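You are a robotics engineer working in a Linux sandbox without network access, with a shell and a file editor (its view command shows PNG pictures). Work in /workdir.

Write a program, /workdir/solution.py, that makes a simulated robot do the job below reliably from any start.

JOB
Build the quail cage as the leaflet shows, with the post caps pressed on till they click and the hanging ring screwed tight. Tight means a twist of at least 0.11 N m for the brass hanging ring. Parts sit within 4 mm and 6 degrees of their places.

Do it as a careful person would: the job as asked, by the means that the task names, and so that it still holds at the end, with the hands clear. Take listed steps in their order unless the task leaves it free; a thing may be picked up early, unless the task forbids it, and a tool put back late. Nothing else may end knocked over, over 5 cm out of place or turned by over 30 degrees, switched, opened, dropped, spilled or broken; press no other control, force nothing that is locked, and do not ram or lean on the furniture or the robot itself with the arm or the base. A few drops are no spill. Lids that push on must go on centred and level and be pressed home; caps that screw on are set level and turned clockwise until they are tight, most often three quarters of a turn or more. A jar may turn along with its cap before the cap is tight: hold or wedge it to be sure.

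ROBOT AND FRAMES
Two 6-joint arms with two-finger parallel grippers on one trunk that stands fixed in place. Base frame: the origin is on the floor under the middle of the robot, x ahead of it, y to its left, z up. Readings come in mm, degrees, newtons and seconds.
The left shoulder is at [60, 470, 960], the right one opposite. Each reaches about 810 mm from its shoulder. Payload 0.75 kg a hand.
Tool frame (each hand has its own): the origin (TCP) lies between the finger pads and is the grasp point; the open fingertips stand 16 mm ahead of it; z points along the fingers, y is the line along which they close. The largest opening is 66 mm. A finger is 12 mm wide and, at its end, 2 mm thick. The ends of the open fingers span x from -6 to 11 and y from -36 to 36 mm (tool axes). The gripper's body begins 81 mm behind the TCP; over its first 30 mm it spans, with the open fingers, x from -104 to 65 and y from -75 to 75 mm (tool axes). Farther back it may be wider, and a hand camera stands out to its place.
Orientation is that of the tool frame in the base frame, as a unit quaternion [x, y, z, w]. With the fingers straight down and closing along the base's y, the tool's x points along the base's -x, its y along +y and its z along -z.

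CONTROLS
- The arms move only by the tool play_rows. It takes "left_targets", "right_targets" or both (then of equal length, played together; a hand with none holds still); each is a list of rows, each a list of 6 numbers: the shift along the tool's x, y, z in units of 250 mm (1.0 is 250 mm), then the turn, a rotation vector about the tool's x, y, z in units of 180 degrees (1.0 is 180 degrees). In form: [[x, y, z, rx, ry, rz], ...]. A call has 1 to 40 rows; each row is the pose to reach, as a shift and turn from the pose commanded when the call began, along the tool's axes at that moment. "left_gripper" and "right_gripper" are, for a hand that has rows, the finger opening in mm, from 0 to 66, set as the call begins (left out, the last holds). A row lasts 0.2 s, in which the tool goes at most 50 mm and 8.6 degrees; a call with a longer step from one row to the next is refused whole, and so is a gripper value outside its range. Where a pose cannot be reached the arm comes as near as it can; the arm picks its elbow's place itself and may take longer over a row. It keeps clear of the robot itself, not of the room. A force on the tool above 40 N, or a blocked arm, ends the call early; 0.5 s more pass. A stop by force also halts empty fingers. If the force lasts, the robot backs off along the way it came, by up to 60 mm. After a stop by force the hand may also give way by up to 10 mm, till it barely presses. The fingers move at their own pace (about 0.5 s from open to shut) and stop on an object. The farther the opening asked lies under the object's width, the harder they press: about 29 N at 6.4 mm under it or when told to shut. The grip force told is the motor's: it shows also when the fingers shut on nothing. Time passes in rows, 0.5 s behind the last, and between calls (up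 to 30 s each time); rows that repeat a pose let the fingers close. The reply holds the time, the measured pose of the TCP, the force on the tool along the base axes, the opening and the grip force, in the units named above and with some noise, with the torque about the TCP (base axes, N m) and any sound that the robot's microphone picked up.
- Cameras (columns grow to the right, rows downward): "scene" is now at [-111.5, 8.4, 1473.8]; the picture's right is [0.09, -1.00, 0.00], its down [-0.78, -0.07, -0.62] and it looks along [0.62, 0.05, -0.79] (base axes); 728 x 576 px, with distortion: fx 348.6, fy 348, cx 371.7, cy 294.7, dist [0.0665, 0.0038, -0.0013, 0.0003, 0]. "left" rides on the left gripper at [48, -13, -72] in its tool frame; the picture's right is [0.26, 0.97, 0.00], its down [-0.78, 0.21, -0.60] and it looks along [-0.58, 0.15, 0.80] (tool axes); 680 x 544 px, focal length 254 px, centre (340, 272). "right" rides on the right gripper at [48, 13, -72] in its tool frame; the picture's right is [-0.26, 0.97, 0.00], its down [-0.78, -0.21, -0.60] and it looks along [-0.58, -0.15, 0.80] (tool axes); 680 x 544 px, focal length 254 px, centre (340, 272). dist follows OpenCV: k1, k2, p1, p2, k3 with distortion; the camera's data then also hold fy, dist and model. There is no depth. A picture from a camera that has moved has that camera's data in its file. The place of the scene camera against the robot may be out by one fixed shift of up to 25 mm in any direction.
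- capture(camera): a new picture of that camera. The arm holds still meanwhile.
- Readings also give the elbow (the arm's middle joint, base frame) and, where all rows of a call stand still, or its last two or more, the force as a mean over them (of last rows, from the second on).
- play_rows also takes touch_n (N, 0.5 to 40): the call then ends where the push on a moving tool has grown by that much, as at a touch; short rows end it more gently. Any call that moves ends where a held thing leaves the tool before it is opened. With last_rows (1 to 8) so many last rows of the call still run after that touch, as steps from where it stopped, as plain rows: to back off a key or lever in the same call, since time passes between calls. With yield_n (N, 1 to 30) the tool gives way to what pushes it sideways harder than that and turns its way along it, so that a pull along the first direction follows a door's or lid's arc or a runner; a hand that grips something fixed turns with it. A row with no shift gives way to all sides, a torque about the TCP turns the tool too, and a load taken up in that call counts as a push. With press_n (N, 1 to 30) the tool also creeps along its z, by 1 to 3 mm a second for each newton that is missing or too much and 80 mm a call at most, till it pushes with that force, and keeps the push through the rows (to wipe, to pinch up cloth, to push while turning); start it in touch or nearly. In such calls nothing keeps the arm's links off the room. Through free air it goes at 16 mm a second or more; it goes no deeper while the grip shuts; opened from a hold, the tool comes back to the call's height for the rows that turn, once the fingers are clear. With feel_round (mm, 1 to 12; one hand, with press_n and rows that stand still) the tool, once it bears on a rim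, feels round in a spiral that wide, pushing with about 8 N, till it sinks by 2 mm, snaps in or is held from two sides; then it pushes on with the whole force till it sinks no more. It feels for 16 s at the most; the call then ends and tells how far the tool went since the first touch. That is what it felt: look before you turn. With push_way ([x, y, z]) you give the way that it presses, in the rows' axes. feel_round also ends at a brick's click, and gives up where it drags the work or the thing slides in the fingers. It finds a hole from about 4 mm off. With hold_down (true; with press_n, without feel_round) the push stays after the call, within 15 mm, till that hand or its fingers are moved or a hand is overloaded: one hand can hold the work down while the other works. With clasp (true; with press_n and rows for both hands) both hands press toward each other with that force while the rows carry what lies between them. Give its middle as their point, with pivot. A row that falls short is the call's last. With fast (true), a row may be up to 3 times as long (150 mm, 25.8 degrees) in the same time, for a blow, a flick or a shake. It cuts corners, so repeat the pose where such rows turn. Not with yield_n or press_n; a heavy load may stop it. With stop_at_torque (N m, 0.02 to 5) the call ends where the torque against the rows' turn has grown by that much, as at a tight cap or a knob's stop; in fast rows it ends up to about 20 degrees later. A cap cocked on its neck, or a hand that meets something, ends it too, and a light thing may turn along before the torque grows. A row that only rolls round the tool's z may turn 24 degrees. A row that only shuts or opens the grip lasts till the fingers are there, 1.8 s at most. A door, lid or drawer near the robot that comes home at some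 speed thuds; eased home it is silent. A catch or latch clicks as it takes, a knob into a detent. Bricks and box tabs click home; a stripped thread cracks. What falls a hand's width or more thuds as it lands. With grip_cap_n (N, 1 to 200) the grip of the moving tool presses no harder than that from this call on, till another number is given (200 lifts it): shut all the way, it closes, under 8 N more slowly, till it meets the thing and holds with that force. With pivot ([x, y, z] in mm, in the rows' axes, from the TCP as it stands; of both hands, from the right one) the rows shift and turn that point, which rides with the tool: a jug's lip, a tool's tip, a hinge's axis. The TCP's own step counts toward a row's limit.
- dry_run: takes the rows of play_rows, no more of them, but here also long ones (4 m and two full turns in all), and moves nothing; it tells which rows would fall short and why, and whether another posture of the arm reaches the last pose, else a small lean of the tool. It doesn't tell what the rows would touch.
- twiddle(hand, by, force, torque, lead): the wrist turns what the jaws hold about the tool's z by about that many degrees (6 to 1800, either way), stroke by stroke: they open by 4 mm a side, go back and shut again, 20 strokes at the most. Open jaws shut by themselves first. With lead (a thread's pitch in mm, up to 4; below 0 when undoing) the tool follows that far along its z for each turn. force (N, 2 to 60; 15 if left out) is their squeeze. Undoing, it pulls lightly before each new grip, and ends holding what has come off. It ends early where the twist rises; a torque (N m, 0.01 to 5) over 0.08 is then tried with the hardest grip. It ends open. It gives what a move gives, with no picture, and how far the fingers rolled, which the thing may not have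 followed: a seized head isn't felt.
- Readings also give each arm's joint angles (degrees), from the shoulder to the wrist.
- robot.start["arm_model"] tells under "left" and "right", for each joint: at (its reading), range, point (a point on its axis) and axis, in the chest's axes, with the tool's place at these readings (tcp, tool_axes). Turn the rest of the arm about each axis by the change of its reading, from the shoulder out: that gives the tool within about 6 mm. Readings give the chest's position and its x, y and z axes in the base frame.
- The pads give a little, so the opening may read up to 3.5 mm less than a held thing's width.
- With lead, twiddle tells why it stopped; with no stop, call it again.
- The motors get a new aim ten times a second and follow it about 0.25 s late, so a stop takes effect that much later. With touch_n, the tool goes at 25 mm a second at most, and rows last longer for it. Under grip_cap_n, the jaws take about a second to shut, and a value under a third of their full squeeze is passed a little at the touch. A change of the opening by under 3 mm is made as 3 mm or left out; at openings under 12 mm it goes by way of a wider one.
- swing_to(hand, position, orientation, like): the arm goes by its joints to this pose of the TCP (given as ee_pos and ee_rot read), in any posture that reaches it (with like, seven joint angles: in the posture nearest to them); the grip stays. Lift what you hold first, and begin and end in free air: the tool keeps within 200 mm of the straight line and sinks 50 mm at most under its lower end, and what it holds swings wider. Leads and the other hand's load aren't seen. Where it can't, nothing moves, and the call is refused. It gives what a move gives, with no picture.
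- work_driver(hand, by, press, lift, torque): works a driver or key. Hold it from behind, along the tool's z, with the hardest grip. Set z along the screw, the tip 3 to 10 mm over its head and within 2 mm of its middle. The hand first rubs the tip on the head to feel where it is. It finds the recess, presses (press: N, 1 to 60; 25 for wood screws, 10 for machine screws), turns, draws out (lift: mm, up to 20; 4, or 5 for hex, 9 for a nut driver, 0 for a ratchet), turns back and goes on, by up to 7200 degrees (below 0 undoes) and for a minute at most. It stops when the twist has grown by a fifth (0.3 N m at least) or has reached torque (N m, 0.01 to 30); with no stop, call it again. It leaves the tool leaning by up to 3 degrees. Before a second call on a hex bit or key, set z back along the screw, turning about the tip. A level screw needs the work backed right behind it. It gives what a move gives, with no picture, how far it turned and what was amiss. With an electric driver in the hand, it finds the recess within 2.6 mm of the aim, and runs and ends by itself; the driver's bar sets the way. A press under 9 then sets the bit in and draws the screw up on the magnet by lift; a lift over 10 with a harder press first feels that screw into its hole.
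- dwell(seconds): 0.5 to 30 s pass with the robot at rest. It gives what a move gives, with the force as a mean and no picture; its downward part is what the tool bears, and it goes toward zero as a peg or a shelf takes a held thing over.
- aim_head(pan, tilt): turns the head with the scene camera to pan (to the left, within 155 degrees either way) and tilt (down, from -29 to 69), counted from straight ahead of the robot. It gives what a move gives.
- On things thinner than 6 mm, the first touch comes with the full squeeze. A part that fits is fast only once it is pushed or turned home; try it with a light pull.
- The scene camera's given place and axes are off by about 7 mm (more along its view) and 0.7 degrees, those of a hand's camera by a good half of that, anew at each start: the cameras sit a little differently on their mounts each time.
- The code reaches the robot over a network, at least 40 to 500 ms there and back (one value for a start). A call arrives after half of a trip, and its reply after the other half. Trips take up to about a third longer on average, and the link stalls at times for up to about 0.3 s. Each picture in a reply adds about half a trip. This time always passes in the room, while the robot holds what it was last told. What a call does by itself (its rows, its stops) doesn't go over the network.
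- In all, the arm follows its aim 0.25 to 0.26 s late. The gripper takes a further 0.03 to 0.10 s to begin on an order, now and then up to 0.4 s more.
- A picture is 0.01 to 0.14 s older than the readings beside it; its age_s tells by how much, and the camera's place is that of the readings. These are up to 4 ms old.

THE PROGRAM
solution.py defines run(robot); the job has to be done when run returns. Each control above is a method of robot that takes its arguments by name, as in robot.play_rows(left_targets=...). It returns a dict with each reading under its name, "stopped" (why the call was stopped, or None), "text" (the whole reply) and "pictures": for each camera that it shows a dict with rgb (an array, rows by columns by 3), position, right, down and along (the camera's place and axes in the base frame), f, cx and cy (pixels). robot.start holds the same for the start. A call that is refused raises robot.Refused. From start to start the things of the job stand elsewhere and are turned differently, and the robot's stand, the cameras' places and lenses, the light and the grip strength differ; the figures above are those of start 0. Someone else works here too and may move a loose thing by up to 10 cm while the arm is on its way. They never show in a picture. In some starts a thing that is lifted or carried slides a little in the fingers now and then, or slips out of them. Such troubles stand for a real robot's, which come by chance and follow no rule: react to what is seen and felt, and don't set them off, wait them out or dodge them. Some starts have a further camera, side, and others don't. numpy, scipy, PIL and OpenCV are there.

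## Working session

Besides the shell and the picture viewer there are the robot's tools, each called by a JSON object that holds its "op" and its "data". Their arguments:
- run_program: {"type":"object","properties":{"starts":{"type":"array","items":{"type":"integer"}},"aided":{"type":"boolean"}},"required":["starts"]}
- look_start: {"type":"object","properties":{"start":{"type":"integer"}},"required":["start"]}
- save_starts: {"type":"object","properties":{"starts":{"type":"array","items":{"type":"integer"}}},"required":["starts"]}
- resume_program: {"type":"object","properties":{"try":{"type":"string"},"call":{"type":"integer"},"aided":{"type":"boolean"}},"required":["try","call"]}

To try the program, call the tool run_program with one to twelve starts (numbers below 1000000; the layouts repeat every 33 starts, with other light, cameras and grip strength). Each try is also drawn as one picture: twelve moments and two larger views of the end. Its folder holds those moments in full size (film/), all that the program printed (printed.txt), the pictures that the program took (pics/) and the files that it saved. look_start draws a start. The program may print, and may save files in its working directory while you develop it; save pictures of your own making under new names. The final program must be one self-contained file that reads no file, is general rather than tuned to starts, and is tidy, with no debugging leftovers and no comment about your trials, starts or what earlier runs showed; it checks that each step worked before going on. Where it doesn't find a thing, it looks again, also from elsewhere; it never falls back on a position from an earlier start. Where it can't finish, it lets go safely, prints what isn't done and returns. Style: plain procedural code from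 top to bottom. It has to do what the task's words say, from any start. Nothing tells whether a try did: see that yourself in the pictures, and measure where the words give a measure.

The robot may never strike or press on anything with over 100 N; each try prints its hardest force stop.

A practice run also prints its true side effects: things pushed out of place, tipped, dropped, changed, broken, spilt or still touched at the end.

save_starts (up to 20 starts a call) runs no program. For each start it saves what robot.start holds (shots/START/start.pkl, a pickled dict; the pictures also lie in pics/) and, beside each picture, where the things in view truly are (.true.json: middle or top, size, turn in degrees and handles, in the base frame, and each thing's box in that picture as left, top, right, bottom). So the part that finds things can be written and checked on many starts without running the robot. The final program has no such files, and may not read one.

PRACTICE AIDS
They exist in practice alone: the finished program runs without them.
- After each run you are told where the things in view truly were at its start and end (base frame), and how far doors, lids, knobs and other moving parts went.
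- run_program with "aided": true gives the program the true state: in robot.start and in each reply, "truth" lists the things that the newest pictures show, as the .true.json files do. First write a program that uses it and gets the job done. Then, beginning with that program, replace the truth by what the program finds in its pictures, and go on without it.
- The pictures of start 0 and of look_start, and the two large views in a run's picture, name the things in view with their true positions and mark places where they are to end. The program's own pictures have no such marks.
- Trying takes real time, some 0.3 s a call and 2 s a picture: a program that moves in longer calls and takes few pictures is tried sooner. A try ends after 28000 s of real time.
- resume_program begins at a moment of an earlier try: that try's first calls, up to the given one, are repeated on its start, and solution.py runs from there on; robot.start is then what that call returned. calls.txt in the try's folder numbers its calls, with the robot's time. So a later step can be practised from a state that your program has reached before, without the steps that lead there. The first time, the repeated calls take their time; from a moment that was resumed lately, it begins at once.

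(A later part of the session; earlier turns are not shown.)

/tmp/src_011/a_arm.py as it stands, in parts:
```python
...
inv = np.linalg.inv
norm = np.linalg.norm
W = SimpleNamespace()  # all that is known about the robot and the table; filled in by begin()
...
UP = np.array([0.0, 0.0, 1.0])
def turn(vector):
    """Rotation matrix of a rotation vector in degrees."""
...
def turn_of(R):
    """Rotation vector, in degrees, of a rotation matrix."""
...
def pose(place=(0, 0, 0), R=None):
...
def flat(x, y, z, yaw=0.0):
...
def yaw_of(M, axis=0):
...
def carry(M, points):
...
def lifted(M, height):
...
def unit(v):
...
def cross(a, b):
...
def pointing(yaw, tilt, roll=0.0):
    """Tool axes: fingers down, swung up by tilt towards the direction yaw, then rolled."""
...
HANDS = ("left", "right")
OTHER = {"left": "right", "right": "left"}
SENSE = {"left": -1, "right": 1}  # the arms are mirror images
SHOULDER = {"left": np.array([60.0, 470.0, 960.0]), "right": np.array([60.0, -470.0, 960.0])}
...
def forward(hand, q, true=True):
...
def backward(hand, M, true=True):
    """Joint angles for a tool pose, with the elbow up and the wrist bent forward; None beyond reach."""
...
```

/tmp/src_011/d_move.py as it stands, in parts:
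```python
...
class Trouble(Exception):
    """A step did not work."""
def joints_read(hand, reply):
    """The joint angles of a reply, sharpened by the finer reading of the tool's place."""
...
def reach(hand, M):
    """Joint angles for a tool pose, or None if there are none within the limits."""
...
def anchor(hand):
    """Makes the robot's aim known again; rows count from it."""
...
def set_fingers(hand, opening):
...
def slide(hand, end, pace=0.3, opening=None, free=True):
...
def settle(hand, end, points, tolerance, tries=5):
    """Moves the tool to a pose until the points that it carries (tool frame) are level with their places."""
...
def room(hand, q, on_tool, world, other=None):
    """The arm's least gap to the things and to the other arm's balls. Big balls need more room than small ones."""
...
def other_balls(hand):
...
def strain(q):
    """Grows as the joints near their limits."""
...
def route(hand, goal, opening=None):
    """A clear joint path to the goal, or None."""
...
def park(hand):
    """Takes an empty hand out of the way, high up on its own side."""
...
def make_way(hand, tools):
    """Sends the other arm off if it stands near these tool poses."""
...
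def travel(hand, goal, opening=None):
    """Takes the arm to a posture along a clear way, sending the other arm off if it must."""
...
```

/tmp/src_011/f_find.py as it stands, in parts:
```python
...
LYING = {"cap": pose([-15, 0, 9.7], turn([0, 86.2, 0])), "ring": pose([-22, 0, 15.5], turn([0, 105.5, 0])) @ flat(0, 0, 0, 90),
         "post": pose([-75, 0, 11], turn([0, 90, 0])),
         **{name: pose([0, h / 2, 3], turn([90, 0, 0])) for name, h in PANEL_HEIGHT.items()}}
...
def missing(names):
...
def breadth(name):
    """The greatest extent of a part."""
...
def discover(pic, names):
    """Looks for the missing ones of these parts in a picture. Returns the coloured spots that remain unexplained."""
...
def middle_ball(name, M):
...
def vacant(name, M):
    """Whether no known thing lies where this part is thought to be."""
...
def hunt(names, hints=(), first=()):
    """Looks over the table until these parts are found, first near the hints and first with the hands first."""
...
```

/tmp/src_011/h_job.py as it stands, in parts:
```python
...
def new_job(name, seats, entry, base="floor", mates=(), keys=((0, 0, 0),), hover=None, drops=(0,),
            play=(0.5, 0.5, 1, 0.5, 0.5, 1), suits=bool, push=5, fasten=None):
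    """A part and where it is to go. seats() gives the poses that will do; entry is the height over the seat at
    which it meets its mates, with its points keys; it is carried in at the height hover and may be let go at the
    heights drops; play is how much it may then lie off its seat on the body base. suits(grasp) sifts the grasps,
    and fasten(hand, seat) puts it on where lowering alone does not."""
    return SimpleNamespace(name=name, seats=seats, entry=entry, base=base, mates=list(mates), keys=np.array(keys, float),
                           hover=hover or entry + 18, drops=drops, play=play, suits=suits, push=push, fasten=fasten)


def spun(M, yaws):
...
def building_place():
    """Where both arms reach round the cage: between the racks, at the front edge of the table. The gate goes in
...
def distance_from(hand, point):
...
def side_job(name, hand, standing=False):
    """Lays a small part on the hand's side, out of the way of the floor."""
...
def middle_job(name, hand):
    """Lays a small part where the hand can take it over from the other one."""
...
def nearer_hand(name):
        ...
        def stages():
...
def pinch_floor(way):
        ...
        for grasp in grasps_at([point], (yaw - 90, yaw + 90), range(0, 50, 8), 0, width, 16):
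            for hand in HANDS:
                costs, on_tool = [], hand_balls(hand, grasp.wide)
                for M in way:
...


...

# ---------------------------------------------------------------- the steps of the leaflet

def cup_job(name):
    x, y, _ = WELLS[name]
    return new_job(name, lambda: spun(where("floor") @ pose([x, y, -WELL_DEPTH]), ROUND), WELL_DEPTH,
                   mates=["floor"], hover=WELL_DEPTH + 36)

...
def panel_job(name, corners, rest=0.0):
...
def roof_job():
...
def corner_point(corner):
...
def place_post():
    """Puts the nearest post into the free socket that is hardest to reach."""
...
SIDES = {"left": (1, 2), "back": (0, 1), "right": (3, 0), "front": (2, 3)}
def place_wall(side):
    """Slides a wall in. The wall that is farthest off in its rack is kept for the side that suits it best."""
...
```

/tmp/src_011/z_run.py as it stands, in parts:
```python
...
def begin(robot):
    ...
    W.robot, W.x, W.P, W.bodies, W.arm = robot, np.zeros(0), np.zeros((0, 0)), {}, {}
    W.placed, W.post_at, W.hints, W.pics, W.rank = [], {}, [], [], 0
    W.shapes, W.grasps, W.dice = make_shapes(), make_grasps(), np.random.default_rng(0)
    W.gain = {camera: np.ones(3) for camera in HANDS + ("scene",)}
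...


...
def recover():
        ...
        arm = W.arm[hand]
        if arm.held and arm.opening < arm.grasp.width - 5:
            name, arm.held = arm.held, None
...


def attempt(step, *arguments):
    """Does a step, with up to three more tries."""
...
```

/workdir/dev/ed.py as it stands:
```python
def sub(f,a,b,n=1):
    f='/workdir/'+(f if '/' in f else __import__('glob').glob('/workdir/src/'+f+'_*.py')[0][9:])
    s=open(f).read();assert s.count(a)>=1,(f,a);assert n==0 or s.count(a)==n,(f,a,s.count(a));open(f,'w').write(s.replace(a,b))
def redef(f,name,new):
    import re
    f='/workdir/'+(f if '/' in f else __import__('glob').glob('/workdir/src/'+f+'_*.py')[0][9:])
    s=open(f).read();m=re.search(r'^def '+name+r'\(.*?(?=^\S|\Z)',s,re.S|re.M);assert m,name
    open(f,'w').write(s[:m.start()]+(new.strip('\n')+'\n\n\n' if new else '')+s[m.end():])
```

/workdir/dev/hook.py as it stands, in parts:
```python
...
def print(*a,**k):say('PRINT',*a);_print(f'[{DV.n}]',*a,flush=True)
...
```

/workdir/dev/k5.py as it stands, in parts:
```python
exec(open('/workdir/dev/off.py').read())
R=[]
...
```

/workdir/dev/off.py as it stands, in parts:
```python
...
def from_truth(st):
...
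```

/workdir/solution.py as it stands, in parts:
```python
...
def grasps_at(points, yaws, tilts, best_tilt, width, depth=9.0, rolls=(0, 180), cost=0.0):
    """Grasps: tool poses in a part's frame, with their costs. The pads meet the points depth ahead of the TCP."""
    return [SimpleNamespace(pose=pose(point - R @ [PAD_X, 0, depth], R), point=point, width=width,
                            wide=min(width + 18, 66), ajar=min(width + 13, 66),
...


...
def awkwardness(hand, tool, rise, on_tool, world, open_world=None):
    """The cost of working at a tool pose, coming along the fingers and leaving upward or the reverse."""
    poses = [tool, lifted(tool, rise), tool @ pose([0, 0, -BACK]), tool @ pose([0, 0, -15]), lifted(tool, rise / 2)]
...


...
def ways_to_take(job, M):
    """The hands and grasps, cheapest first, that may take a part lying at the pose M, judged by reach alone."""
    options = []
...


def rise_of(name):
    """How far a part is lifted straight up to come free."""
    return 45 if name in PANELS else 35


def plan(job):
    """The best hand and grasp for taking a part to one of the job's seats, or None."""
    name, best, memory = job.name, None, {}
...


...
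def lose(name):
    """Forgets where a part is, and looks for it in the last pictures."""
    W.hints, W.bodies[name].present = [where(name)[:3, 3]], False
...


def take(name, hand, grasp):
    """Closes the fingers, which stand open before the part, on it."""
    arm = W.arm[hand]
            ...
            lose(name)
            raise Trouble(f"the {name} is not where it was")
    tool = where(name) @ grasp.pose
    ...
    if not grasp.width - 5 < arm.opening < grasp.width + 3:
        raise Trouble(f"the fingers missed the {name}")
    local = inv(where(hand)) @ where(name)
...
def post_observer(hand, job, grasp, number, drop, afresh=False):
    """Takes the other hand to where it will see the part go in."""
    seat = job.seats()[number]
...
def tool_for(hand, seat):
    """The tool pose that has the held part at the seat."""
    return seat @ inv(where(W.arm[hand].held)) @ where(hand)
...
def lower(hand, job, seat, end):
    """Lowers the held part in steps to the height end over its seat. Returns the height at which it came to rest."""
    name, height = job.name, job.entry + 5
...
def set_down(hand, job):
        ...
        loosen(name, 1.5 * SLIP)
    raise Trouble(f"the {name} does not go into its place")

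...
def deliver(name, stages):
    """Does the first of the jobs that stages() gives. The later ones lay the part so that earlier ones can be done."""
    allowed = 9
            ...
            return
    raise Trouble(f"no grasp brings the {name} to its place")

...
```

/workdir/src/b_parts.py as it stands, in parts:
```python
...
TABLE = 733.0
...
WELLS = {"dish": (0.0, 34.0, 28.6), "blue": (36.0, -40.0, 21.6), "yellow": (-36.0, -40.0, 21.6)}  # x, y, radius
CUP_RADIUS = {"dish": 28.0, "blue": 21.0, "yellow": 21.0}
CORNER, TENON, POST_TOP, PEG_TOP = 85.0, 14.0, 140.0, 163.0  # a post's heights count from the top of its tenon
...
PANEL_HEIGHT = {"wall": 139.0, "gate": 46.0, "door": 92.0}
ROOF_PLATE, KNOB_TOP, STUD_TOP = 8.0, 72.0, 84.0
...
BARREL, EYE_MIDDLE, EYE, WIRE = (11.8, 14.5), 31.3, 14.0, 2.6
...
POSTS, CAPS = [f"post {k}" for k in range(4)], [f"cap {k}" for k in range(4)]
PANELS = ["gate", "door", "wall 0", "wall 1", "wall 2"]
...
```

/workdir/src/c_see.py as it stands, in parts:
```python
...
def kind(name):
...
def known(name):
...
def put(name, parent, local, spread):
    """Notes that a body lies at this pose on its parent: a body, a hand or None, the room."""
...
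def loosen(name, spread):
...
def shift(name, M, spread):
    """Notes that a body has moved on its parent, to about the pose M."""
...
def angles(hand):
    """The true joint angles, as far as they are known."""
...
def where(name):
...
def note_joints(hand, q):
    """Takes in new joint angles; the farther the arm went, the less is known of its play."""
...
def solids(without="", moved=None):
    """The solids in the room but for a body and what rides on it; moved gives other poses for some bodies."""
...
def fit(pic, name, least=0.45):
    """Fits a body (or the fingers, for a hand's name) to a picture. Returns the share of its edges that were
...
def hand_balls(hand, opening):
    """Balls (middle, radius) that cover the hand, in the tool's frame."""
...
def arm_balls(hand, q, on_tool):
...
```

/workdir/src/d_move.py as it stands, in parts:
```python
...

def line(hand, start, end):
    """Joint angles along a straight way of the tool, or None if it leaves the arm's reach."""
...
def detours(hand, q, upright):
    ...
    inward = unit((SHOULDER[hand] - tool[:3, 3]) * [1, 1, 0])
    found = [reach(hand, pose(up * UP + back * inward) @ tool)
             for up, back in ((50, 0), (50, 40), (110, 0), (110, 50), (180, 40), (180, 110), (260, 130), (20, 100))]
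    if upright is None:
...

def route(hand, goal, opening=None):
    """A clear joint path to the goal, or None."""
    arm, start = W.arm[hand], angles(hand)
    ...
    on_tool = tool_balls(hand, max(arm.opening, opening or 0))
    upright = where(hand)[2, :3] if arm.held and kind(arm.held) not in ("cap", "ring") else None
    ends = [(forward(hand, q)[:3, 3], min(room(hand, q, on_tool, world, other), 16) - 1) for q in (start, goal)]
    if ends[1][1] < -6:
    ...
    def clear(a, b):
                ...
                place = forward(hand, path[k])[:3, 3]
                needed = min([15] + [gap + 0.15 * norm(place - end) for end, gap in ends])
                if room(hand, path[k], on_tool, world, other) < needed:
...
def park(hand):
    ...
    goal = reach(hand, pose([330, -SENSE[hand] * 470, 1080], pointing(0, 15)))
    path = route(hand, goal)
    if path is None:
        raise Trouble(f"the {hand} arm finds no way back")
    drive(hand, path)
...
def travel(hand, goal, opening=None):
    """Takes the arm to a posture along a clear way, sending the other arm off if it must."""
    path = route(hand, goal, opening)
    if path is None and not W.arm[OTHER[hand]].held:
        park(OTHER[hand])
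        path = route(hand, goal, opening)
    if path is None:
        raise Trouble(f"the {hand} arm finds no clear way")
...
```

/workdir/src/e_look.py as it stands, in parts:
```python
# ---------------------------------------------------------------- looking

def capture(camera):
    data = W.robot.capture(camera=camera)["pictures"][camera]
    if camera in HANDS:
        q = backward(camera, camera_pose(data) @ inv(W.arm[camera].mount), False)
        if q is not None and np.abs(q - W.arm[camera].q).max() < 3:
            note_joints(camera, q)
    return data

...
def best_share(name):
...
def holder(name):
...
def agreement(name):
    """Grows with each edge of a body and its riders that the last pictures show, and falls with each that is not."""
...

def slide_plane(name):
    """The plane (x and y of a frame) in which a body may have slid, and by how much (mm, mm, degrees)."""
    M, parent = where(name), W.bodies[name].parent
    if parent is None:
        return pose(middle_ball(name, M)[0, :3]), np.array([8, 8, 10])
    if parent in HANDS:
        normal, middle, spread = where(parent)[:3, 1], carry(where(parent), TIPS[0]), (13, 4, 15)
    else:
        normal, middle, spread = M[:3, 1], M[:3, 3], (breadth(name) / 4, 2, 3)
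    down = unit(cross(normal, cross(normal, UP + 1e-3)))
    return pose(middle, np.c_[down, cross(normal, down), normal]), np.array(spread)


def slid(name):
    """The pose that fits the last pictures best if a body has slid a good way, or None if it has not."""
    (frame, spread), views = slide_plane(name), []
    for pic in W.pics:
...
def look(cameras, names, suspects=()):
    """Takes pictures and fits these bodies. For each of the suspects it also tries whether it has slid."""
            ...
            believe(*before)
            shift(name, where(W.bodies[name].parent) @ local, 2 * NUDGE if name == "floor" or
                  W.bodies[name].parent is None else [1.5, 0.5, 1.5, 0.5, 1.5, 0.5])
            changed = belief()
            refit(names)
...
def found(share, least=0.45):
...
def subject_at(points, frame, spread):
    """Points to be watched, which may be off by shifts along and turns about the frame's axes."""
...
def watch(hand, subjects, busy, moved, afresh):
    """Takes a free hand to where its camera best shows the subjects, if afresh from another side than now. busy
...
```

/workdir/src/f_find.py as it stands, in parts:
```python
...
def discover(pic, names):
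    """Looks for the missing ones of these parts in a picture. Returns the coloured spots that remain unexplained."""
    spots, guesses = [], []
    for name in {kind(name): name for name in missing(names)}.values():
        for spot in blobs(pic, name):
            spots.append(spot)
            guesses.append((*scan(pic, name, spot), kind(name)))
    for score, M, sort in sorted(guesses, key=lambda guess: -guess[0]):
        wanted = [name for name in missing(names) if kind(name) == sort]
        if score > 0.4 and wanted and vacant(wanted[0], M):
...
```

```bash
cd /workdir; cat > /tmp/e.py <<'E'
exec(open('/workdir/dev/ed.py').read())
redef('e','slide_plane','''def slide_plane(name):
    """The plane (x and y of a frame) in which a body may have slid, by how much (mm, mm, degrees), and how well
    its pose is known once the slide has been found."""
    M, parent = where(name), W.bodies[name].parent
    if parent is None:
        return pose(middle_ball(name, M)[0, :3]), np.array([8, 8, 10]), 2 * NUDGE
    normal, middle, spread, rest = M[:3, 1], M[:3, 3], (breadth(name) / 4, 2, 3), np.ones(6)
    if parent in HANDS:
        normal, middle, spread, rest = where(parent)[:3, 1], carry(where(parent), TIPS[0]), (13, 4, 15), 2 * SLIP
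    down = unit(cross(normal, cross(normal, UP + 1e-3)))
    return pose(middle, np.c_[down, cross(normal, down), normal]), np.array(spread), rest
''')
sub('e','(frame, spread), views = slide_plane(name), []','(frame, spread, _), views = slide_plane(name), []')
sub('e','''            shift(name, where(W.bodies[name].parent) @ local, 2 * NUDGE if name == "floor" or
                  W.bodies[name].parent is None else [1.5, 0.5, 1.5, 0.5, 1.5, 0.5])
''','''            shift(name, local, slide_plane(name)[2])
''')
redef('c','shift','''def shift(name, local, spread):
    """Notes that a body has moved to about this pose on its parent."""
    W.bodies[name].local, W.x[W.bodies[name].block] = local, 0
    loosen(name, spread)
''')
sub('e','''# ---------------------------------------------------------------- looking

''','''# ---------------------------------------------------------------- looking

PAD_X = 2.7  # the middle of the pads in the tool's frame
TIPS = [(PAD_X, 0, 12)]
SLIP = np.array([0.8, 0.1, 0.8, 0.2, 1.0, 0.2])  # how a part may shift in the fingers between two looks
NUDGE = np.array([1.0, 1.0, 0.1, 0.1, 0.1, 1.5])  # and how on the table


''')
sub('f','''    spots, guesses = [], []
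''','''    spots, guesses = [], []
    for name in missing(names):
        for parent, local in W.rests.get(name, ()):
            if not known(name) and (parent is not None or vacant(name, local)):
                put(name, parent, local, NUDGE if parent is None else np.ones(6))
                W.bodies[name].present = found(fit(pic, name, 0.55), 0.55) and agreement(name) > 10
''')
sub('f','''    """Looks for the missing ones of these parts in a picture. Returns the coloured spots that remain unexplained."""''',
'''    """Looks for the missing ones of these parts in a picture, first where they rested last. Returns the spots of
    their colours."""''')
# moving
sub('d','''    for hand in HANDS:
        note_joints(hand, joints_read(hand, W.reply))''','''    W.clicks += "click" in W.reply["text"].lower()
    for hand in HANDS:
        note_joints(hand, joints_read(hand, W.reply))''')
sub('d','''    found = [reach(hand, pose(up * UP + back * inward) @ tool)
             for up, back in ((50, 0), (50, 40), (110, 0), (110, 50), (180, 40), (180, 110), (260, 130), (20, 100))]''',
'''    found = [reach(hand, pose(up * UP + back * inward) @ tool) for up, back in (
        (50, 0), (50, 40), (110, 0), (110, 50), (130, 25), (180, 40), (180, 110), (260, 130), (20, 100))]''')
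sub('d','def route(hand, goal, opening=None):\n    """A clear joint path to the goal, or None."""','def route(hand, goal, opening=None, margin=15):\n    """A joint path to the goal that keeps the margin from everything, or None."""')
sub('d','''    upright = where(hand)[2, :3] if arm.held and kind(arm.held) not in ("cap", "ring") else None
''','''    upright = None
    if arm.held and kind(arm.held) not in ("cap", "ring") and where(arm.held)[2, 2] > 0.9:
        upright = where(arm.held)[:3, 2] @ where(hand)[:3, :3]
''')
sub('d','needed = min([15] + ','needed = min([margin] + ')
sub('d','''    path = route(hand, goal)
    if path is None:
        raise Trouble(f"the {hand} arm finds no way back")''','''    path = route(hand, goal) or route(hand, goal, margin=6)
    if path is None:
        raise Trouble(f"the {hand} arm finds no way back")''')
sub('d','''    path = route(hand, goal, opening)
    if path is None and not W.arm[OTHER[hand]].held:
        park(OTHER[hand])
        path = route(hand, goal, opening)
''','''    path = route(hand, goal, opening) or route(hand, goal, opening, 10)
    if path is None and not W.arm[OTHER[hand]].held:
        park(OTHER[hand])
        path = route(hand, goal, opening) or route(hand, goal, opening, 10) or route(hand, goal, opening, 5)
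''')
sub('d','''def line(hand, start, end):''','''def press(hand, force):
    """Presses straight down with this force, giving way to the sides."""
    play(hand, [W.arm[hand].aim] * 8, press_n=force, push_way=(-where(hand)[2, :3]).tolist(), yield_n=4)
    anchor(hand)


def line(hand, start, end):''')
E
python3 /tmp/e.py
cat > src/g_handle.py <<'E'
# ---------------------------------------------------------------- planning grasps

ROUND = range(0, 360, 15)
BACK = 45.0  # the length of the straight approach


def grasps_at(points, yaws, tilts, best_tilt, width, depth=9.0, rolls=(0, 180), cost=0.0, lean=0.0, pad=PAD_X):
    """Grasps: tool poses in a part's frame, with their costs. The pads meet the points depth ahead of the TCP.
    A grasp may be taken with a lean about the part's x; the part then swings into line with the pads."""
    return [SimpleNamespace(pose=pose(point, R) @ pose([-pad, 0, -depth]), point=point, width=width,
                            taken=pose(point, turn([lean, 0, 0]) @ R) @ pose([-pad, 0, -depth]),
                            wide=min(width + 18, 66), ajar=min(width + 13, 66),
                            cost=cost + abs(tilt - best_tilt) / 60 + abs(point[0]) / 40 + abs(lean) / 12)
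            for point in np.array(points, float) for yaw in yaws for tilt in tilts
            for R in [pointing(yaw, tilt, roll) for roll in rolls]]


def make_grasps():
    grasps = {name: grasps_at([(0, 0, 24)], ROUND, (0, 12, 24, 36, 48), 0, 2 * r) for name, r in CUP_RADIUS.items()}
    grasps["post"] = [grasp for below, cost in ((34, 0), (22, 0.2)) for grasp in grasps_at(
        [(0, 0, POST_TOP - below)], range(0, 360, 90), range(0, 100, 10), 20, 22, 6, cost=cost)]
    for grasp in grasps["post"]:
        grasp.cost += 0.5 * (grasp.pose[2, 0] > 0.2)  # from above, the camera does not see the post's foot
    for name, h in PANEL_HEIGHT.items():
        grasps[name] = [grasp for depth, cost in ((-2, 0), (11, 0.3)) for lean in (0, -6, 6, -12, 12)
                        for grasp in grasps_at([(x, 0, h - 6) for x in (0, -16, 16, -32, 32)], (0, 180),
                                               range(0, 70, 10), 0, 6, depth, cost=cost, lean=lean)]
    grasps["roof"] = grasps_at([(0, 0, 61)], ROUND, range(0, 90, 10), 0, 25, 6)
    grasps["cap"] = (grasps_at([(0, 0, 12)], ROUND, range(0, 141, 8), 48, 20.5, 11)
                     + grasps_at([(0, 0, 15.5)], ROUND, [90], 90, 31.5, 10, (90, 270), 1.5))
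    grasps["ring"] = (grasps_at([(0, 0, EYE_MIDDLE)], (90, 270), range(54, 141, 6), 64, 2 * (EYE + WIRE), 12)
                      + grasps_at([(0, 0, 7)], (90, 270), range(60, 141, 10), 105, 2 * BARREL[0], 10, cost=0.3)
                      + grasps_at([(0, 0, 9)], (0, 180), (0,), 0, 2 * BARREL[0], 10, (0,), pad=0.7))
    return grasps


def awkwardness(hand, tool, rise, on_tool, world, open_world=None):
    """The cost of working at a tool pose, coming along the fingers and leaving upward or the reverse."""
    poses = [tool, lifted(tool, rise), tool @ pose([0, 0, -BACK]), tool @ pose([0, 0, -15]), lifted(tool, rise / 2)]
    postures, gap = [], 25.0
    for M in poses:
        postures.append(reach(hand, M))
        if postures[-1] is None or np.abs(postures[-1] - postures[0]).max() > 75:
            return np.inf
    for k, q in enumerate(postures):
        gap = min(gap, room(hand, q, on_tool, world if k in (1, 4) or open_world is None else open_world))
        if gap < 1.0:
            return np.inf
    return max(map(strain, postures)) + max(1 - gap / 10, 0)


def drop_for(hand, grasp, job, seat, world):
    """The cost of bringing a part in this grasp to a seat, and the least height over it to let go at."""
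    tool, on_tool = seat @ grasp.pose, hand_balls(hand, grasp.ajar)
    q, options = reach(hand, lifted(tool, job.hover)), [(np.inf, 0)]
    for drop in job.drops if q is not None else ():
        if drop / 30 < min(options)[0]:
            options.append((awkwardness(hand, lifted(tool, drop), job.hover - drop, on_tool, world) + drop / 30, drop))
    return (*min(options), q)


def seat_for(hand, grasp, job, world, start, memory):
    """The cheapest seat for a part that is brought from the posture start: cost, the seat's number, and the
    height to let go at. For screwing, the wrist is best wound back."""
    options = [(np.inf, 0, 0)]
    for k, seat in enumerate(job.seats()):
        key = hand, grasp.ajar, np.rint(seat @ grasp.pose * [20, 20, 20, 0.5]).astype(int).tobytes()
        if key not in memory:
            memory[key] = drop_for(hand, grasp, job, seat, world)
        cost, drop, q = memory[key]
        if cost < np.inf:
            way = (SENSE[hand] * q[5] + 171) / 100 if job.fasten is screw_on else np.abs(q - start).sum() / 1200
            options.append((cost + way, k, drop))
    return min(options)


def ways_to_take(job, M):
    """The hands and grasps, cheapest first, that may take a part lying at the pose M, judged by reach alone."""
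    options = []
    for grasp in filter(job.suits, W.grasps[kind(job.name)]):
        tool = M @ grasp.taken
        if abs(tool[2, 1]) < 0.4 and tool[2, 2] < 0.02:
            cost, postures = grasp.cost + 3 * abs(tool[2, 1]), [(hand, reach(hand, tool)) for hand in HANDS]
            options += [(cost + strain(q), cost, hand, grasp, q) for hand, q in postures if q is not None]
    return sorted(options, key=lambda option: option[0])


def rise_of(name):
    """How far a part is lifted straight up to come free."""
    return 45 if name in PANELS else 35


def plan(job):
    """The best hand and grasp for taking a part to one of the job's seats, or None."""
    name, best, memory = job.name, None, {}
    M, world, open_world = where(name), solids(without=name), solids()
    for least, cost, hand, grasp, q in ways_to_take(job, M):
        if best and least > best.cost - 0.25:
            break
        cost += awkwardness(hand, M @ grasp.taken, rise_of(name), hand_balls(hand, grasp.wide), world,
                            world if name in CAPS + ["ring"] else open_world)
        if cost < (best.cost if best else np.inf):
            placing, seat, drop = seat_for(hand, grasp, job, world, q, memory)
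            if cost + placing < (best.cost if best else np.inf):
                best = SimpleNamespace(cost=cost + placing, hand=hand, grasp=grasp, seat=seat, drop=drop)
    return best


# ---------------------------------------------------------------- taking and setting down

def landmarks():
    return [name for name in ["floor", *W.placed] if known(name) and name in ["floor", "roof", *WELLS, *POSTS]]


def shaken(share):
    """Allows for the cage sliding on the table, and for its posts and roof shifting in their play."""
    for name in landmarks():
        if name == "floor":
            loosen(name, share * np.array([2, 2, 0, 0, 0, 1]))
        elif name not in WELLS:
            loosen(name, share * np.array([0.1, 0.1, 0.1, 0.7, 0.7, 0.5] if name in POSTS else [1, 1, 0.3, 0.1, 0.1, 0.4]))


def spot(name, cameras, spread):
    """Looks at a part and the cage. Tells whether the part was seen."""
    loosen(name, spread)
    shaken(0.15)
    names = list(dict.fromkeys([*landmarks(), name]))
    return found(look(cameras, names, [body for body in names if body in ("floor", name)])[name])


def note_rest(name, parent, M):
    """Remembers a pose at which a part may be found if it gets lost."""
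    W.rests[name] = [(parent, inv(where(parent)) @ M)] + W.rests.get(name, [])[:1]


def lose(name):
    """Forgets where a part is, and looks for it in the last pictures."""
    note_rest(name, W.bodies[name].parent, where(name))
    W.hints, W.bodies[name].present = [where(name)[:3, 3]], False
    W.hints += discover(W.pics[-1], [name])


def take(name, hand, grasp):
    """Closes the fingers, which stand open before the part, on it."""
    arm = W.arm[hand]
    for distance in (BACK, 22):
        if distance < BACK:
            slide(hand, where(name) @ grasp.taken @ pose([0, 0, -distance]))
        loose = W.bodies[name].parent is None
        if not spot(name, [hand], NUDGE if loose else NUDGE / 2) and loose:
            lose(name)
            raise Trouble(f"the {name} is not where it was")
    tool = where(name) @ grasp.taken
    settle(hand, tool @ pose([0, 0, -16]), TIPS, 1.5, 2)
    slide(hand, tool, 0.2)
    settle(hand, tool, TIPS, 0.9, 3)
    set_fingers(hand, 0)
    if not max(grasp.width - 5, 2) < arm.opening < grasp.width + 4:
        lose(name)
        raise Trouble(f"the fingers missed the {name}")
    note_rest(name, W.bodies[name].parent, where(name))
    local = inv(where(hand)) @ where(name)
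    point, across = carry(local, grasp.point), local[:3, :3] @ grasp.pose[:3, 1]
    R = turn(np.degrees(cross(across, np.array([0, 1.0, 0])))) @ local[:3, :3]
    arm.held, arm.grasp = name, grasp
    put(name, hand, pose(point * [1, 0, 1] - R @ grasp.point, R), [1, 0.4, 1, 1, 1.5, 1])


def grasp_in(hand):
    """The grasp as the hand has it now."""
    return SimpleNamespace(pose=inv(where(W.arm[hand].held)) @ where(hand), ajar=W.arm[hand].grasp.ajar)


def post_observer(hand, job, grasp, number, drop, afresh=False):
    """Takes the other hand to where it will see the part go in."""
    seat = job.seats()[number]
    poses = [lifted(seat, job.entry + 7), lifted(seat, job.hover), lifted(seat, drop), where(job.name)]
    tools = [M @ grasp.pose for M in poses]
    postures = [backward(hand, tool) for tool in tools + [tools[2] @ pose([0, 0, -BACK])]]
    busy = [arm_balls(hand, q, hand_balls(hand, grasp.ajar)) for q in postures if q is not None]
    keys = carry(lifted(seat, job.entry), job.keys)
    subjects = {mate: subject_at(keys[[norm(keys - where(mate)[:3, 3], axis=1).argmin()]], where(mate),
                                 [1.5, 1.5, 1, 0.5, 0.5, 0.7]) for mate in job.mates}
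    subjects[job.name] = subject_at(keys, tools[0], [1.5, 1.5, 1.5, 0.5, 2.5, 0.5])
    watch(OTHER[hand], subjects, busy or [other_balls(OTHER[hand])], {job.name: poses[0]}, afresh)


def check_grip(hand):
    if W.arm[hand].opening < 2:
        raise Trouble(f"the {W.arm[hand].held} has slipped out")


def fetch(job, choice):
    name, hand, grasp = job.name, choice.hand, choice.grasp
    tool = where(name) @ grasp.taken
    make_way(hand, [tool, tool @ pose([0, 0, -BACK]), lifted(tool, rise_of(name))])
    travel(hand, reach(hand, tool @ pose([0, 0, -BACK])), grasp.wide)
    if job.mates:
        post_observer(hand, job, grasp, choice.seat, choice.drop)
    take(name, hand, grasp)
    slide(hand, lifted(where(hand), rise_of(name)), 0.2, free=False)


def tool_for(hand, seat):
    """The tool pose that has the held part at the seat."""
    return seat @ grasp_in(hand).pose


def height_over(name, seat):
    return where(name)[2, 3] - seat[2, 3]


def lower(hand, job, seat, end):
    """Lowers the held part in steps to the height end over its seat. Returns the height at which it came to rest."""
    height = min(height_over(job.name, seat), job.entry + 5)
    for _ in range(24):
        rest = height_over(job.name, seat)
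        if rest < end + 0.8 or rest - height > (job.push if rest < job.entry - 3 else 5):
            break
        step = 20 if rest < job.entry - 10 and rest - height < 3 else 3.5
        height = max(height - step, min(height - 2.5, end + 1))
        slide(hand, tool_for(hand, lifted(seat, height)), 0.2, free=height > job.entry + 1)
    return height_over(job.name, seat)


def sight(hand, job, number, drop, afresh):
    """Looks at the held part and its mates, from further sides until the other hand's camera has seen them."""
    for count in range(3 if job.mates else 1):
        check_grip(hand)
        if job.mates and (afresh or count):
            post_observer(hand, job, grasp_in(hand), number, drop, afresh=True)
        spot(job.name, [OTHER[hand], hand] if job.mates else [hand], SLIP * 0.7)
        seen = sum(found(best_share(mate), 0.4) for mate in job.mates)
        if job.mates and found(W.shares[OTHER[hand]][job.name]) and 2 * seen >= len(job.mates):
            return


def carry_over(hand, job):
    """Carries the held part to above the best seat. Returns the seat's number and the height to let go at."""
    check_grip(hand)
    spot(job.name, [hand], SLIP)
    world = solids(without=job.name)
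    cost, number, drop = seat_for(hand, grasp_in(hand), job, world, angles(hand), {})
    if cost == np.inf:
        cost, number, drop = seat_for(hand, W.arm[hand].grasp, job, world, angles(hand), {})
    goal = reach(hand, tool_for(hand, lifted(job.seats()[number], job.hover))) if cost < np.inf else None
    if goal is None:
        raise Trouble(f"the {job.name} cannot be brought to its place")
    tool = tool_for(hand, lifted(job.seats()[number], drop))
    make_way(hand, [forward(hand, goal), tool, tool @ pose([0, 0, -BACK])])
    travel(hand, goal)
    return number, drop


def set_down(hand, job):
    """Carries the held part to a seat and lowers it in. What has gone in deep is never pulled out again, as the
    cage would come along. Returns the seat's number."""
    name = job.name
    number, drop = carry_over(hand, job)
    note_rest(name, job.base, job.seats()[number])
    sight(hand, job, number, drop, False)
    for count in range(6):
        rest = height_over(name, job.seats()[number])
        if job.mates and rest > job.entry:
            slide(hand, tool_for(hand, lifted(job.seats()[number], job.entry + 7)))
        if job.mates:
            sight(hand, job, number, drop, count in (2, 4))
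        seat, keys = job.seats()[number], carry(inv(grasp_in(hand).pose), job.keys)
        cost, least, _ = drop_for(hand, grasp_in(hand), job, seat, solids(without=name))
        drop = least if cost < np.inf else drop
        if rest > job.entry:
            settle(hand, tool_for(hand, lifted(seat, job.entry + 5)), keys, 0.8 if job.mates else 2, 4)
        rest = lower(hand, job, seat, drop)
        deep = rest < job.entry - 14
        if job.fasten(hand, job, seat) if job.fasten else rest < drop + 3 or deep and (rest < 60 or count > 1):
            return number
        slide(hand, tool_for(hand, lifted(seat, rest + 1 if deep else job.entry + 12)), 0.2, free=False)
        shaken(1)
        loosen(name, 1.5 * SLIP)
    raise Trouble(f"the {name} does not go into its place")


def let_go(hand, job, seat):
    """Opens the fingers, draws them back and looks whether the part has stayed."""
    arm, name = W.arm[hand], job.name
    set_fingers(hand, max(arm.grasp.ajar, arm.opening + 8))
    arm.held = None
    put(name, job.base, inv(where(job.base)) @ seat, job.play)
    slide(hand, where(hand) @ pose([0, 0, -BACK]), free=arm.anchored)
    if not arm.anchored:
        anchor(hand)
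    shaken(1 if job.mates else 0)
    if not spot(name, [OTHER[hand], hand] if job.mates else [hand], np.multiply(job.play, 0.5)):
        lose(name)
        hunt([name], W.hints)


def misfit(job):
    """How far (mm) the part is off the nearest of its seats: to the side, and in height."""
    points = np.vstack([job.keys, job.keys[0] + 30 * UP])
    misses = [np.abs(carry(where(job.name), points) - carry(seat, points)) for seat in job.seats()]
    miss = min(misses, key=np.sum)
    return norm(miss[:, :2], axis=1).max(), miss[:, 2].max()


def bring(job, choice):
    """Takes a part and sets it down on one of the job's seats."""
    if not holder(job.name):
        fetch(job, choice)
    hand = holder(job.name)
    number = set_down(hand, job)
    let_go(hand, job, job.seats()[number])


def push_home(job):
    """Takes hold of a part that has stuck on its way in, and pushes it on."""
    seats, top = job.seats(), where(job.name)
    seat = min(seats, key=lambda M: norm(turn_of(M[:3, :3] @ top[:3, :3].T)))
    rest = height_over(job.name, seat)
    choice = plan(SimpleNamespace(**{**vars(job), "seats": lambda: [seat], "hover": rest + 1,
                                     "drops": [drop for drop in job.drops if drop < rest - 3]}))
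    if choice:
        hand, tool = choice.hand, top @ choice.grasp.taken @ pose([0, 0, -BACK])
        make_way(hand, [tool, top @ choice.grasp.taken, seat @ choice.grasp.pose])
        travel(hand, reach(hand, tool), choice.grasp.wide)
        take(job.name, hand, choice.grasp)
        lower(hand, job, seat, choice.drop - 3)
        let_go(hand, job, seat)


def sits(job):
    """Whether a part is in its seat. If it has only gone in part of the way, it is pushed home first."""
    if holder(job.name) or not job.mates:
        return False
    for allowed in (3.5, 6):
        aside, height = misfit(job)
        if aside < 6 and allowed < height < job.entry - 2 and not job.fasten:
            push_home(job)
    aside, height = misfit(job)
    return job.name in W.fastened if job.fasten else aside < 6 and height < max(7, job.entry - 14)


def deliver(name, stages):
    """Does the first of the jobs that stages() gives. The later ones lay the part so that earlier ones can be done."""
    allowed = 9
    for _ in range(5):
        hunt([name], W.hints)
        jobs = stages()
        if sits(jobs[0]):
            return
        for rank, job in enumerate(jobs[:allowed]):
            choice = None if holder(name) else plan(job)
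            if choice or holder(name) and job.suits(W.arm[holder(name)].grasp) and rank == W.rank:
                break
        else:
            break
        W.rank, allowed = rank, max(rank, 1)
        bring(job, choice)
        if rank == 0 and not job.mates:
            return
    raise Trouble(f"no grasp brings the {name} to its place")


E
cat > /tmp/e.py <<'E'
exec(open('/workdir/dev/ed.py').read())
sub('h','and fasten(hand, seat) puts it on where lowering alone does not."""','push is how far the arm may be driven beyond a part that sticks, and fasten(hand, job, seat) fixes it once it\n    has been lowered."""')
s=open('/workdir/src/h_job.py').read().rstrip('\n')+'''


def press_on(hand, job, seat):
    """Presses a cap that has found its peg, harder and harder, until it clicks."""
    for force in (14, 22, 30):
        if W.clicks == job.clicks and height_over(job.name, seat) < job.entry - 2:
            press(hand, force)
    if W.clicks > job.clicks:
        W.fastened.append(job.name)
    return job.name in W.fastened


def cap_job(name, corner):
    post = W.post_at[corner]
    job = new_job(name, lambda: spun(pose(carry(where(post), [0, 0, POST_TOP + ROOF_PLATE])), ROUND),
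                  PEG_TOP - POST_TOP - ROOF_PLATE, base=post, mates=[post], push=6, fasten=press_on,
                  suits=lambda grasp: grasp.pose[2, 2] < -0.5)
    job.clicks = W.clicks
    return job


def cap_costs(corner):
    """For each hand, how awkward it is to put a cap on at this corner."""
    job, world = cap_job(CAPS[0], corner), solids()
    grasps = grasps_at([(0, 0, 12)], [0], [48], 48, 20.5, 11)
    return {hand: min(9, *(drop_for(hand, grasp, job, seat, world)[0] for grasp in grasps for seat in job.seats()))
            for hand in HANDS}


def place_cap():
    """Puts the handiest cap on the bare peg that most needs one of the hands."""
    costs = {corner: cap_costs(corner) for corner in range(4) if corner not in W.capped}
    corner = max(costs, key=lambda k: abs(costs[k]["left"] - costs[k]["right"]))
    caps = [cap for cap in CAPS if cap not in W.placed]
    hunt(caps, W.hints)

    def trouble(cap):
        if holder(cap) or cap in W.fastened:
            return -1
        choice = plan(cap_job(cap, corner))
        return choice.cost if choice else 10 + min(
            costs[corner][hand] + distance_from(hand, where(cap)[:3, 3]) / 100 for hand in HANDS)

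    name = min(caps, key=trouble)
    hand = min(HANDS, key=lambda side: costs[corner][side] + distance_from(side, where(name)[:3, 3]) / 100)
    deliver(name, lambda: [cap_job(name, corner), side_job(name, hand), middle_job(name, hand)])
    W.placed.append(name)
    W.capped.append(corner)


def roll_to(hand, angle, step, **options):
    """Rolls the tool about its own axis alone; angle is the wrist's, counted clockwise from above."""
    aim = W.arm[hand].aim
    last = np.r_[aim[:5], SENSE[hand] * angle]
    count = int(abs(last[5] - aim[5]) / step) + 1
    return play(hand, [aim + (last - aim) * k / count for k in range(1, count + 1)] + [last], **options)


def screw_on(hand, job, seat):
    """Turns a ring that has found its stud clockwise, half a turn a stroke, until it is tight."""
    arm, rest = W.arm[hand], height_over("ring", seat)
    if rest > job.entry + 1:
        return False
    make_way(hand, spun(where(hand), range(0, 360, 45)))
    slide(hand, tool_for(hand, lifted(seat, rest - 3)), 0.2, free=False)
    for _ in range(14):
        if not roll_to(hand, 160, 6, stop_at_torque=TIGHT):
            W.fastened.append("ring")
            return True
        set_fingers(hand, 52)
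        roll_to(hand, -20, 8)
        set_fingers(hand, 0)
        check_grip(hand)
    return False


def ring_job(hand):
    """Where the arm cannot stand straight over the stud, the ring is set on leaning as little as it can."""
    def stud(lean):
        top = carry(where("roof"), KNOB_TOP * UP)
        return pose(top, turn(lean * unit(cross(UP, SHOULDER[hand] - top))))

    entry = STUD_TOP - KNOB_TOP
    upside_down = pose([0, 0, 19], pointing(0, 0))
    lean = next((lean for lean in np.arange(0, 6, 0.5)
                 if reach(hand, lifted(stud(lean), entry + 15) @ upside_down) is not None), 6)
    return new_job("ring", lambda: spun(stud(lean), ROUND), entry, base="roof", mates=["roof"], hover=entry + 12,
                   play=(0.5, 0.5, 2, 1, 1, 5), push=4, fasten=screw_on, suits=lambda grasp: grasp.pose[2, 2] < -0.99)


def place_ring():
    """Stands the ring on the table, takes it from above and screws it on."""
    hand = nearer_hand("roof")
    deliver("ring", lambda: [ring_job(hand), side_job("ring", hand, standing=True), side_job("ring", hand),
                             middle_job("ring", hand)])
    W.placed.append("ring")


'''
s=s.replace('''# ---------------------------------------------------------------- the steps of the leaflet

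''','''# ---------------------------------------------------------------- the steps of the leaflet

TIGHT = 0.2  # N m, with a margin over the twist that the ring needs


''')
open('/workdir/src/h_job.py','w').write(s)
sub('z','''    W.placed, W.post_at, W.hints, W.pics, W.rank = [], {}, [], [], 0
''','''    W.placed, W.fastened, W.capped, W.post_at, W.rank, W.clicks = [], [], [], {}, 0, 0
    W.pics, W.shares, W.hints, W.rests = [], {}, [], {}
''')
sub('z','if arm.held and arm.opening < arm.grasp.width - 5:','if arm.held and arm.opening < 2:')
s=open('/workdir/src/z_run.py').read().rstrip('\n')+'''
    for _ in range(4 - len(W.capped)):
        attempt(place_cap)
    attempt(place_ring)
'''
open('/workdir/src/z_run.py','w').write(s)
E
python3 /tmp/e.py; cat src/*.py > /tmp/all.py; python3 -m py_compile /tmp/all.py; python3 -m pyflakes /tmp/all.py 2>/dev/null | head
```

```text
(no output)
```

```bash
cd /workdir; cat > dev/p1.py <<'E'
exec(open('/workdir/dev/off.py').read())
def S(c):return 'NONE' if not c else '%s%.1f t%d%s%s'%(c.hand[0],c.cost,np.degrees(np.arccos(np.clip(-c.grasp.pose[2,2],-1,1)))+.5,' d%d'%c.drop if c.drop else '',(' x%d'%c.grasp.point[0] if c.grasp.point[0] else '')+('L' if abs(c.grasp.pose-c.grasp.taken).max()>1e-6 else ''))
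for st in map(int,sys.argv[1:]):
    t=time.time();from_truth(st);W.site=building_place();put('floor',None,W.site,np.zeros(6));out=[]
    for n in WELLS:put(n,'floor',pose([*WELLS[n][:2],-14]),np.zeros(6))
    def do(job):
        c=plan(job);out.append(job.name.replace(' ','')[:1]+':'+S(c));put(job.name,job.base,inv(where(job.base))@job.seats()[c.seat if c else 0],np.zeros(6));W.placed.append(job.name)
        if c and job.name in POSTS:W.post_at[tmp[0]]=job.name
    place=do
    for k in range(4):
        tmp=[max([c for c in range(4) if c not in W.post_at],key=lambda k: distance_from("right", corner_point(k)))];place_post()
    out=[o for o in out if 'NONE' in o or float(o[3:6])>1.3]
    for s in list(SIDES)[:3]:place_wall(s)
    do(panel_job("gate", SIDES["front"]));do(panel_job("door", SIDES["front"], 46))
    if known('roof'):rp=where('roof')[:2,3].round();do(roof_job())
    else:rp=None;put('roof','floor',pose([0,0,140]),np.zeros(6))
    cc=[{h[0]:round(float(v),1) for h,v in cap_costs(k).items()} for k in range(4)]
    h=nearer_hand('roof');put('ring',None,flat(300,-SENSE[h]*560,TABLE)@LYING['ring'],np.zeros(6));j=side_job('ring',h,True);put('ring',None,j.seats()[0],np.zeros(6));j=ring_job(h);out.append('R:'+S(plan(j))+' lean%.1f'%np.degrees(np.arccos(j.seats()[0][2,2])))
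    print(st,W.site[:2,3].round(),round(yaw_of(W.site)),rp,*out,'|',*['%s/%s'%(c['l'],c['r']) for c in cc],'%.0fs'%(time.time()-t),flush=True)
E
(python3 dev/p1.py $(seq 0 16) > /tmp/p1a.txt 2>&1 &  python3 dev/p1.py $(seq 17 32) > /tmp/p1b.txt 2>&1; wait); cat /tmp/p1a.txt /tmp/p1b.txt
```

```text
0 [338.  90.] 0 [ 563. -320.] w:l0.3 t0 w:l0.3 t0 w:l0.6 t20 g:l2.6 t10 d32 x16 d:l0.6 t20 r:r1.3 t30 R:l1.5 t0 lean0.0 | 0.4/9.0 0.4/0.4 0.4/0.4 0.4/0.4 6s
1 [388.   0.] 180 [ 550. -472.] w:l3.4 t50 x16L w:NONE w:l0.9 t20 g:l2.3 t0 d48 d:l0.4 t0 r:r1.1 t20 R:NONE lean6.0 | 0.4/0.4 9.0/0.4 0.4/9.0 0.4/0.4 10s
2 [338.  50.] 180 [ 519. -356.] w:l0.8 t20 w:l1.9 t40 x16 w:l0.8 t20 g:l2.3 t0 d48 d:l0.3 t0 r:r1.2 t20 R:l1.6 t0 lean0.0 | 0.4/0.4 0.7/0.4 0.4/9.0 0.4/0.4 8s
3 [338.  50.] -90 [ 627. -439.] w:l0.8 t20 w:l0.8 t20 w:l2.0 t40 x16 g:l2.4 t0 d48 d:l0.4 t0 r:r1.2 t20 R:l1.6 t0 lean0.0 | 0.7/0.4 0.4/9.0 0.4/0.4 0.4/0.4 9s
4 [338.  90.] 0 [ 635. -317.] w:l0.3 t0 w:l0.3 t0 w:l0.6 t20 g:l2.6 t10 d32 x16 d:l0.6 t20 r:r1.3 t30 R:l1.5 t0 lean0.0 | 0.4/9.0 0.4/0.4 0.4/0.4 0.4/0.4 5s
5 [338.  90.] 90 [ 547. -357.] w:l1.0 t20 w:l0.3 t0 w:l0.3 t0 g:l2.4 t0 d48 d:l0.5 t10 r:r1.3 t30 R:l1.5 t0 lean0.0 | 0.4/0.4 0.4/0.4 0.4/0.4 0.4/9.0 6s
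6 [338.  90.] 0 [ 447. -352.] w:l0.3 t0 w:l0.3 t0 w:l0.6 t20 g:l2.6 t10 d32 x16 d:l0.6 t20 r:r1.4 t30 R:l1.5 t0 lean0.0 | 0.4/9.0 0.4/0.4 0.4/0.4 0.4/0.4 6s
7 [388.  90.] 90 [ 715. -297.] w:l1.3 t30 d8 w:l1.9 t20L w:l0.3 t0 g:l3.0 t10 d32 x-16 d:l0.7 t20 r:r1.8 t40 R:l1.6 t0 lean0.0 | 0.4/0.4 0.4/0.4 0.7/0.4 0.4/9.0 7s
8 [388. 105.] 0 [ 581. -268.] p:r2.4 t60 w:l1.7 t10L w:l0.3 t0 w:l0.9 t20 g:l2.9 t10 d32 x16 d:l0.7 t20 r:r1.5 t50 R:l1.5 t0 lean0.0 | 0.4/9.0 0.4/0.5 0.4/0.4 0.7/0.4 6s
9 [338.  90.] -90 [ 680. -291.] w:l0.3 t0 w:l0.6 t20 w:l1.0 t20 g:l2.3 t0 d48 d:l0.3 t0 r:r1.4 t30 R:l1.5 t0 lean0.0 | 0.4/0.4 0.4/9.0 0.4/0.4 0.4/0.4 6s
10 [388. 105.] 0 [ 714. -214.] p:r2.4 t60 w:l1.7 t10L w:l0.3 t0 w:l0.9 t20 g:l2.9 t10 d32 x16 d:l0.7 t20 r:r2.1 t40 R:l1.5 t0 lean0.0 | 0.4/9.0 0.4/0.5 0.4/0.4 0.7/0.4 5s
11 [338. 105.] 180 [ 582. -239.] w:l0.6 t10 w:l0.7 t20 w:l0.3 t0 g:l2.4 t0 d48 d:l0.3 t0 r:r1.4 t40 R:l1.5 t0 lean0.0 | 0.4/0.4 0.4/0.4 0.4/9.0 0.4/0.4 6s
12 [338.  90.] 180 [ 576. -324.] w:l0.6 t20 w:l0.9 t20 w:l0.5 t10 g:l2.3 t0 d48 d:l0.3 t0 r:r1.3 t30 R:l1.5 t0 lean0.0 | 0.4/0.4 0.4/0.4 0.4/9.0 0.4/0.4 6s
13 [338.  90.] -90 [ 562. -341.] w:l0.5 t0 w:l0.6 t20 w:l0.9 t20 g:l2.3 t0 d48 d:l0.4 t0 r:r1.3 t30 R:l1.5 t0 lean0.0 | 0.4/0.4 0.4/9.0 0.4/0.4 0.4/0.4 6s
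14 [338.  50.] -180 [ 524. -441.] w:l0.8 t20 w:l1.9 t40 x16 w:l0.8 t20 g:l2.3 t0 d48 d:l0.3 t0 r:r1.2 t20 R:l1.6 t0 lean0.0 | 0.4/0.4 0.7/0.4 0.4/9.0 0.4/0.4 8s
15 [338.  90.] 180 [ 542. -323.] w:l0.6 t20 w:l0.9 t20 w:l0.4 t0 g:l2.3 t0 d48 d:l0.3 t0 r:r1.3 t30 R:l1.5 t0 lean0.0 | 0.4/0.4 0.4/0.4 0.4/9.0 0.4/0.4 7s
16 [338.  50.] -90 [ 602. -423.] w:l0.8 t20 w:l0.8 t20 w:l2.0 t40 x16 g:l2.4 t0 d48 d:l0.4 t0 r:r1.2 t20 R:l1.6 t0 lean0.0 | 0.7/0.4 0.4/9.0 0.4/0.4 0.4/0.4 8s
17 [338.  90.] 180 [ 473. -324.] w:l0.6 t20 w:l0.9 t20 w:l0.4 t0 g:l2.3 t0 d48 d:l0.3 t0 r:r1.4 t30 R:l1.5 t0 lean0.0 | 0.4/0.4 0.4/0.4 0.4/9.0 0.4/0.4 6s
18 [338.  50.] -90 [ 597. -380.] w:l0.3 t0 w:l0.9 t20 w:l1.9 t40 x16 g:l2.4 t0 d48 d:l0.4 t0 r:r1.2 t20 R:l1.6 t0 lean0.0 | 0.7/0.4 0.4/9.0 0.4/0.4 0.4/0.4 8s
19 [338.  90.] 0 [ 575. -378.] w:l0.5 t10 w:l0.3 t0 w:l0.6 t20 g:l2.6 t10 d32 x16 d:l0.7 t20 r:r1.3 t30 R:l1.5 t0 lean0.0 | 0.4/9.0 0.4/0.4 0.4/0.4 0.4/0.4 6s
20 [388. 105.] 180 [ 623. -260.] p:r2.4 t60 w:l0.9 t20 w:l1.2 t30 d8 w:l1.7 t10L g:l2.3 t0 d48 d:l0.3 t0 r:r1.4 t40 R:l1.5 t0 lean0.0 | 0.4/0.4 0.7/0.4 0.4/9.0 0.4/0.5 7s
21 [338. 105.] -90 [ 584. -225.] w:l0.3 t0 w:l0.6 t10 w:l0.7 t20 g:l2.4 t0 d48 d:l0.3 t0 r:r1.4 t40 R:l1.5 t0 lean0.0 | 0.4/0.4 0.4/9.0 0.4/0.4 0.4/0.4 6s
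22 [338.  50.] -90 [ 498. -370.] w:l0.8 t20 w:l0.8 t20 w:l2.0 t40 x16 g:l2.4 t0 d48 d:l0.4 t0 r:r1.2 t20 R:l1.6 t0 lean0.0 | 0.7/0.4 0.4/9.0 0.4/0.4 0.4/0.4 8s
23 [338.  90.] 90 [ 593. -269.] w:l1.0 t20 w:l0.3 t0 w:l0.3 t0 g:l2.4 t0 d48 d:l0.5 t10 r:r1.4 t40 R:l1.5 t0 lean0.0 | 0.4/0.4 0.4/0.4 0.4/0.4 0.4/9.0 5s
24 [388.  90.] -90 [ 691. -307.] w:l2.0 t20L w:l1.0 t30 d8 w:l1.3 t30 d8 g:l2.3 t0 d48 d:l0.3 t0 r:r1.5 t40 R:l1.6 t0 lean0.0 | 0.7/0.4 0.4/9.0 0.4/0.4 0.4/0.4 7s
25 [338.  90.] -90 [ 547. -346.] w:l0.5 t0 w:l0.6 t20 w:l0.9 t20 g:l2.3 t0 d48 d:l0.4 t0 r:r1.3 t30 R:l1.5 t0 lean0.0 | 0.4/0.4 0.4/9.0 0.4/0.4 0.4/0.4 6s
26 [338.  90.] 0 [ 587. -317.] w:l0.3 t0 w:l0.3 t0 w:l0.6 t20 g:l2.6 t10 d32 x16 d:l0.6 t20 r:r1.3 t30 R:l1.5 t0 lean0.0 | 0.4/9.0 0.4/0.4 0.4/0.4 0.4/0.4 6s
27 [338.  90.] 0 [ 564. -254.] w:l0.3 t0 w:l0.3 t0 w:l0.6 t20 g:l2.6 t10 d32 x16 d:l0.6 t20 r:r1.3 t30 R:l1.5 t0 lean0.0 | 0.4/9.0 0.4/0.4 0.4/0.4 0.4/0.4 6s
28 [338.  90.] 90 [ 653. -254.] w:l1.0 t20 w:l0.3 t0 w:l0.3 t0 g:l2.4 t0 d48 d:l0.5 t10 r:r1.4 t30 R:l1.5 t0 lean0.0 | 0.4/0.4 0.4/0.4 0.4/0.4 0.4/9.0 5s
29 [338.  50.] -90 [ 595. -424.] w:l0.3 t0 w:l0.9 t20 w:l1.9 t40 x16 g:l2.4 t0 d48 d:l0.4 t0 r:r1.2 t20 R:l1.6 t0 lean0.0 | 0.7/0.4 0.4/9.0 0.4/0.4 0.4/0.4 7s
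30 [338.  90.] 90 [ 561. -325.] w:l1.0 t20 w:l0.3 t0 w:l0.3 t0 g:l2.4 t0 d48 d:l0.5 t10 r:r1.3 t30 R:l1.5 t0 lean0.0 | 0.4/0.4 0.4/0.4 0.4/0.4 0.4/9.0 6s
31 [338.  90.] 0 [ 495. -320.] w:l0.3 t0 w:l0.3 t0 w:l0.6 t20 g:l2.6 t10 d32 x16 d:l0.6 t20 r:r1.4 t30 R:l1.5 t0 lean0.0 | 0.4/9.0 0.4/0.4 0.4/0.4 0.4/0.4 6s
32 [338.  90.] -180 [ 545. -357.] w:l0.6 t20 w:l0.9 t20 w:l0.4 t0 g:l2.3 t0 d48 d:l0.3 t0 r:r1.3 t30 R:l1.5 t0 lean0.0 | 0.4/0.4 0.4/0.4 0.4/9.0 0.4/0.4 7s
```

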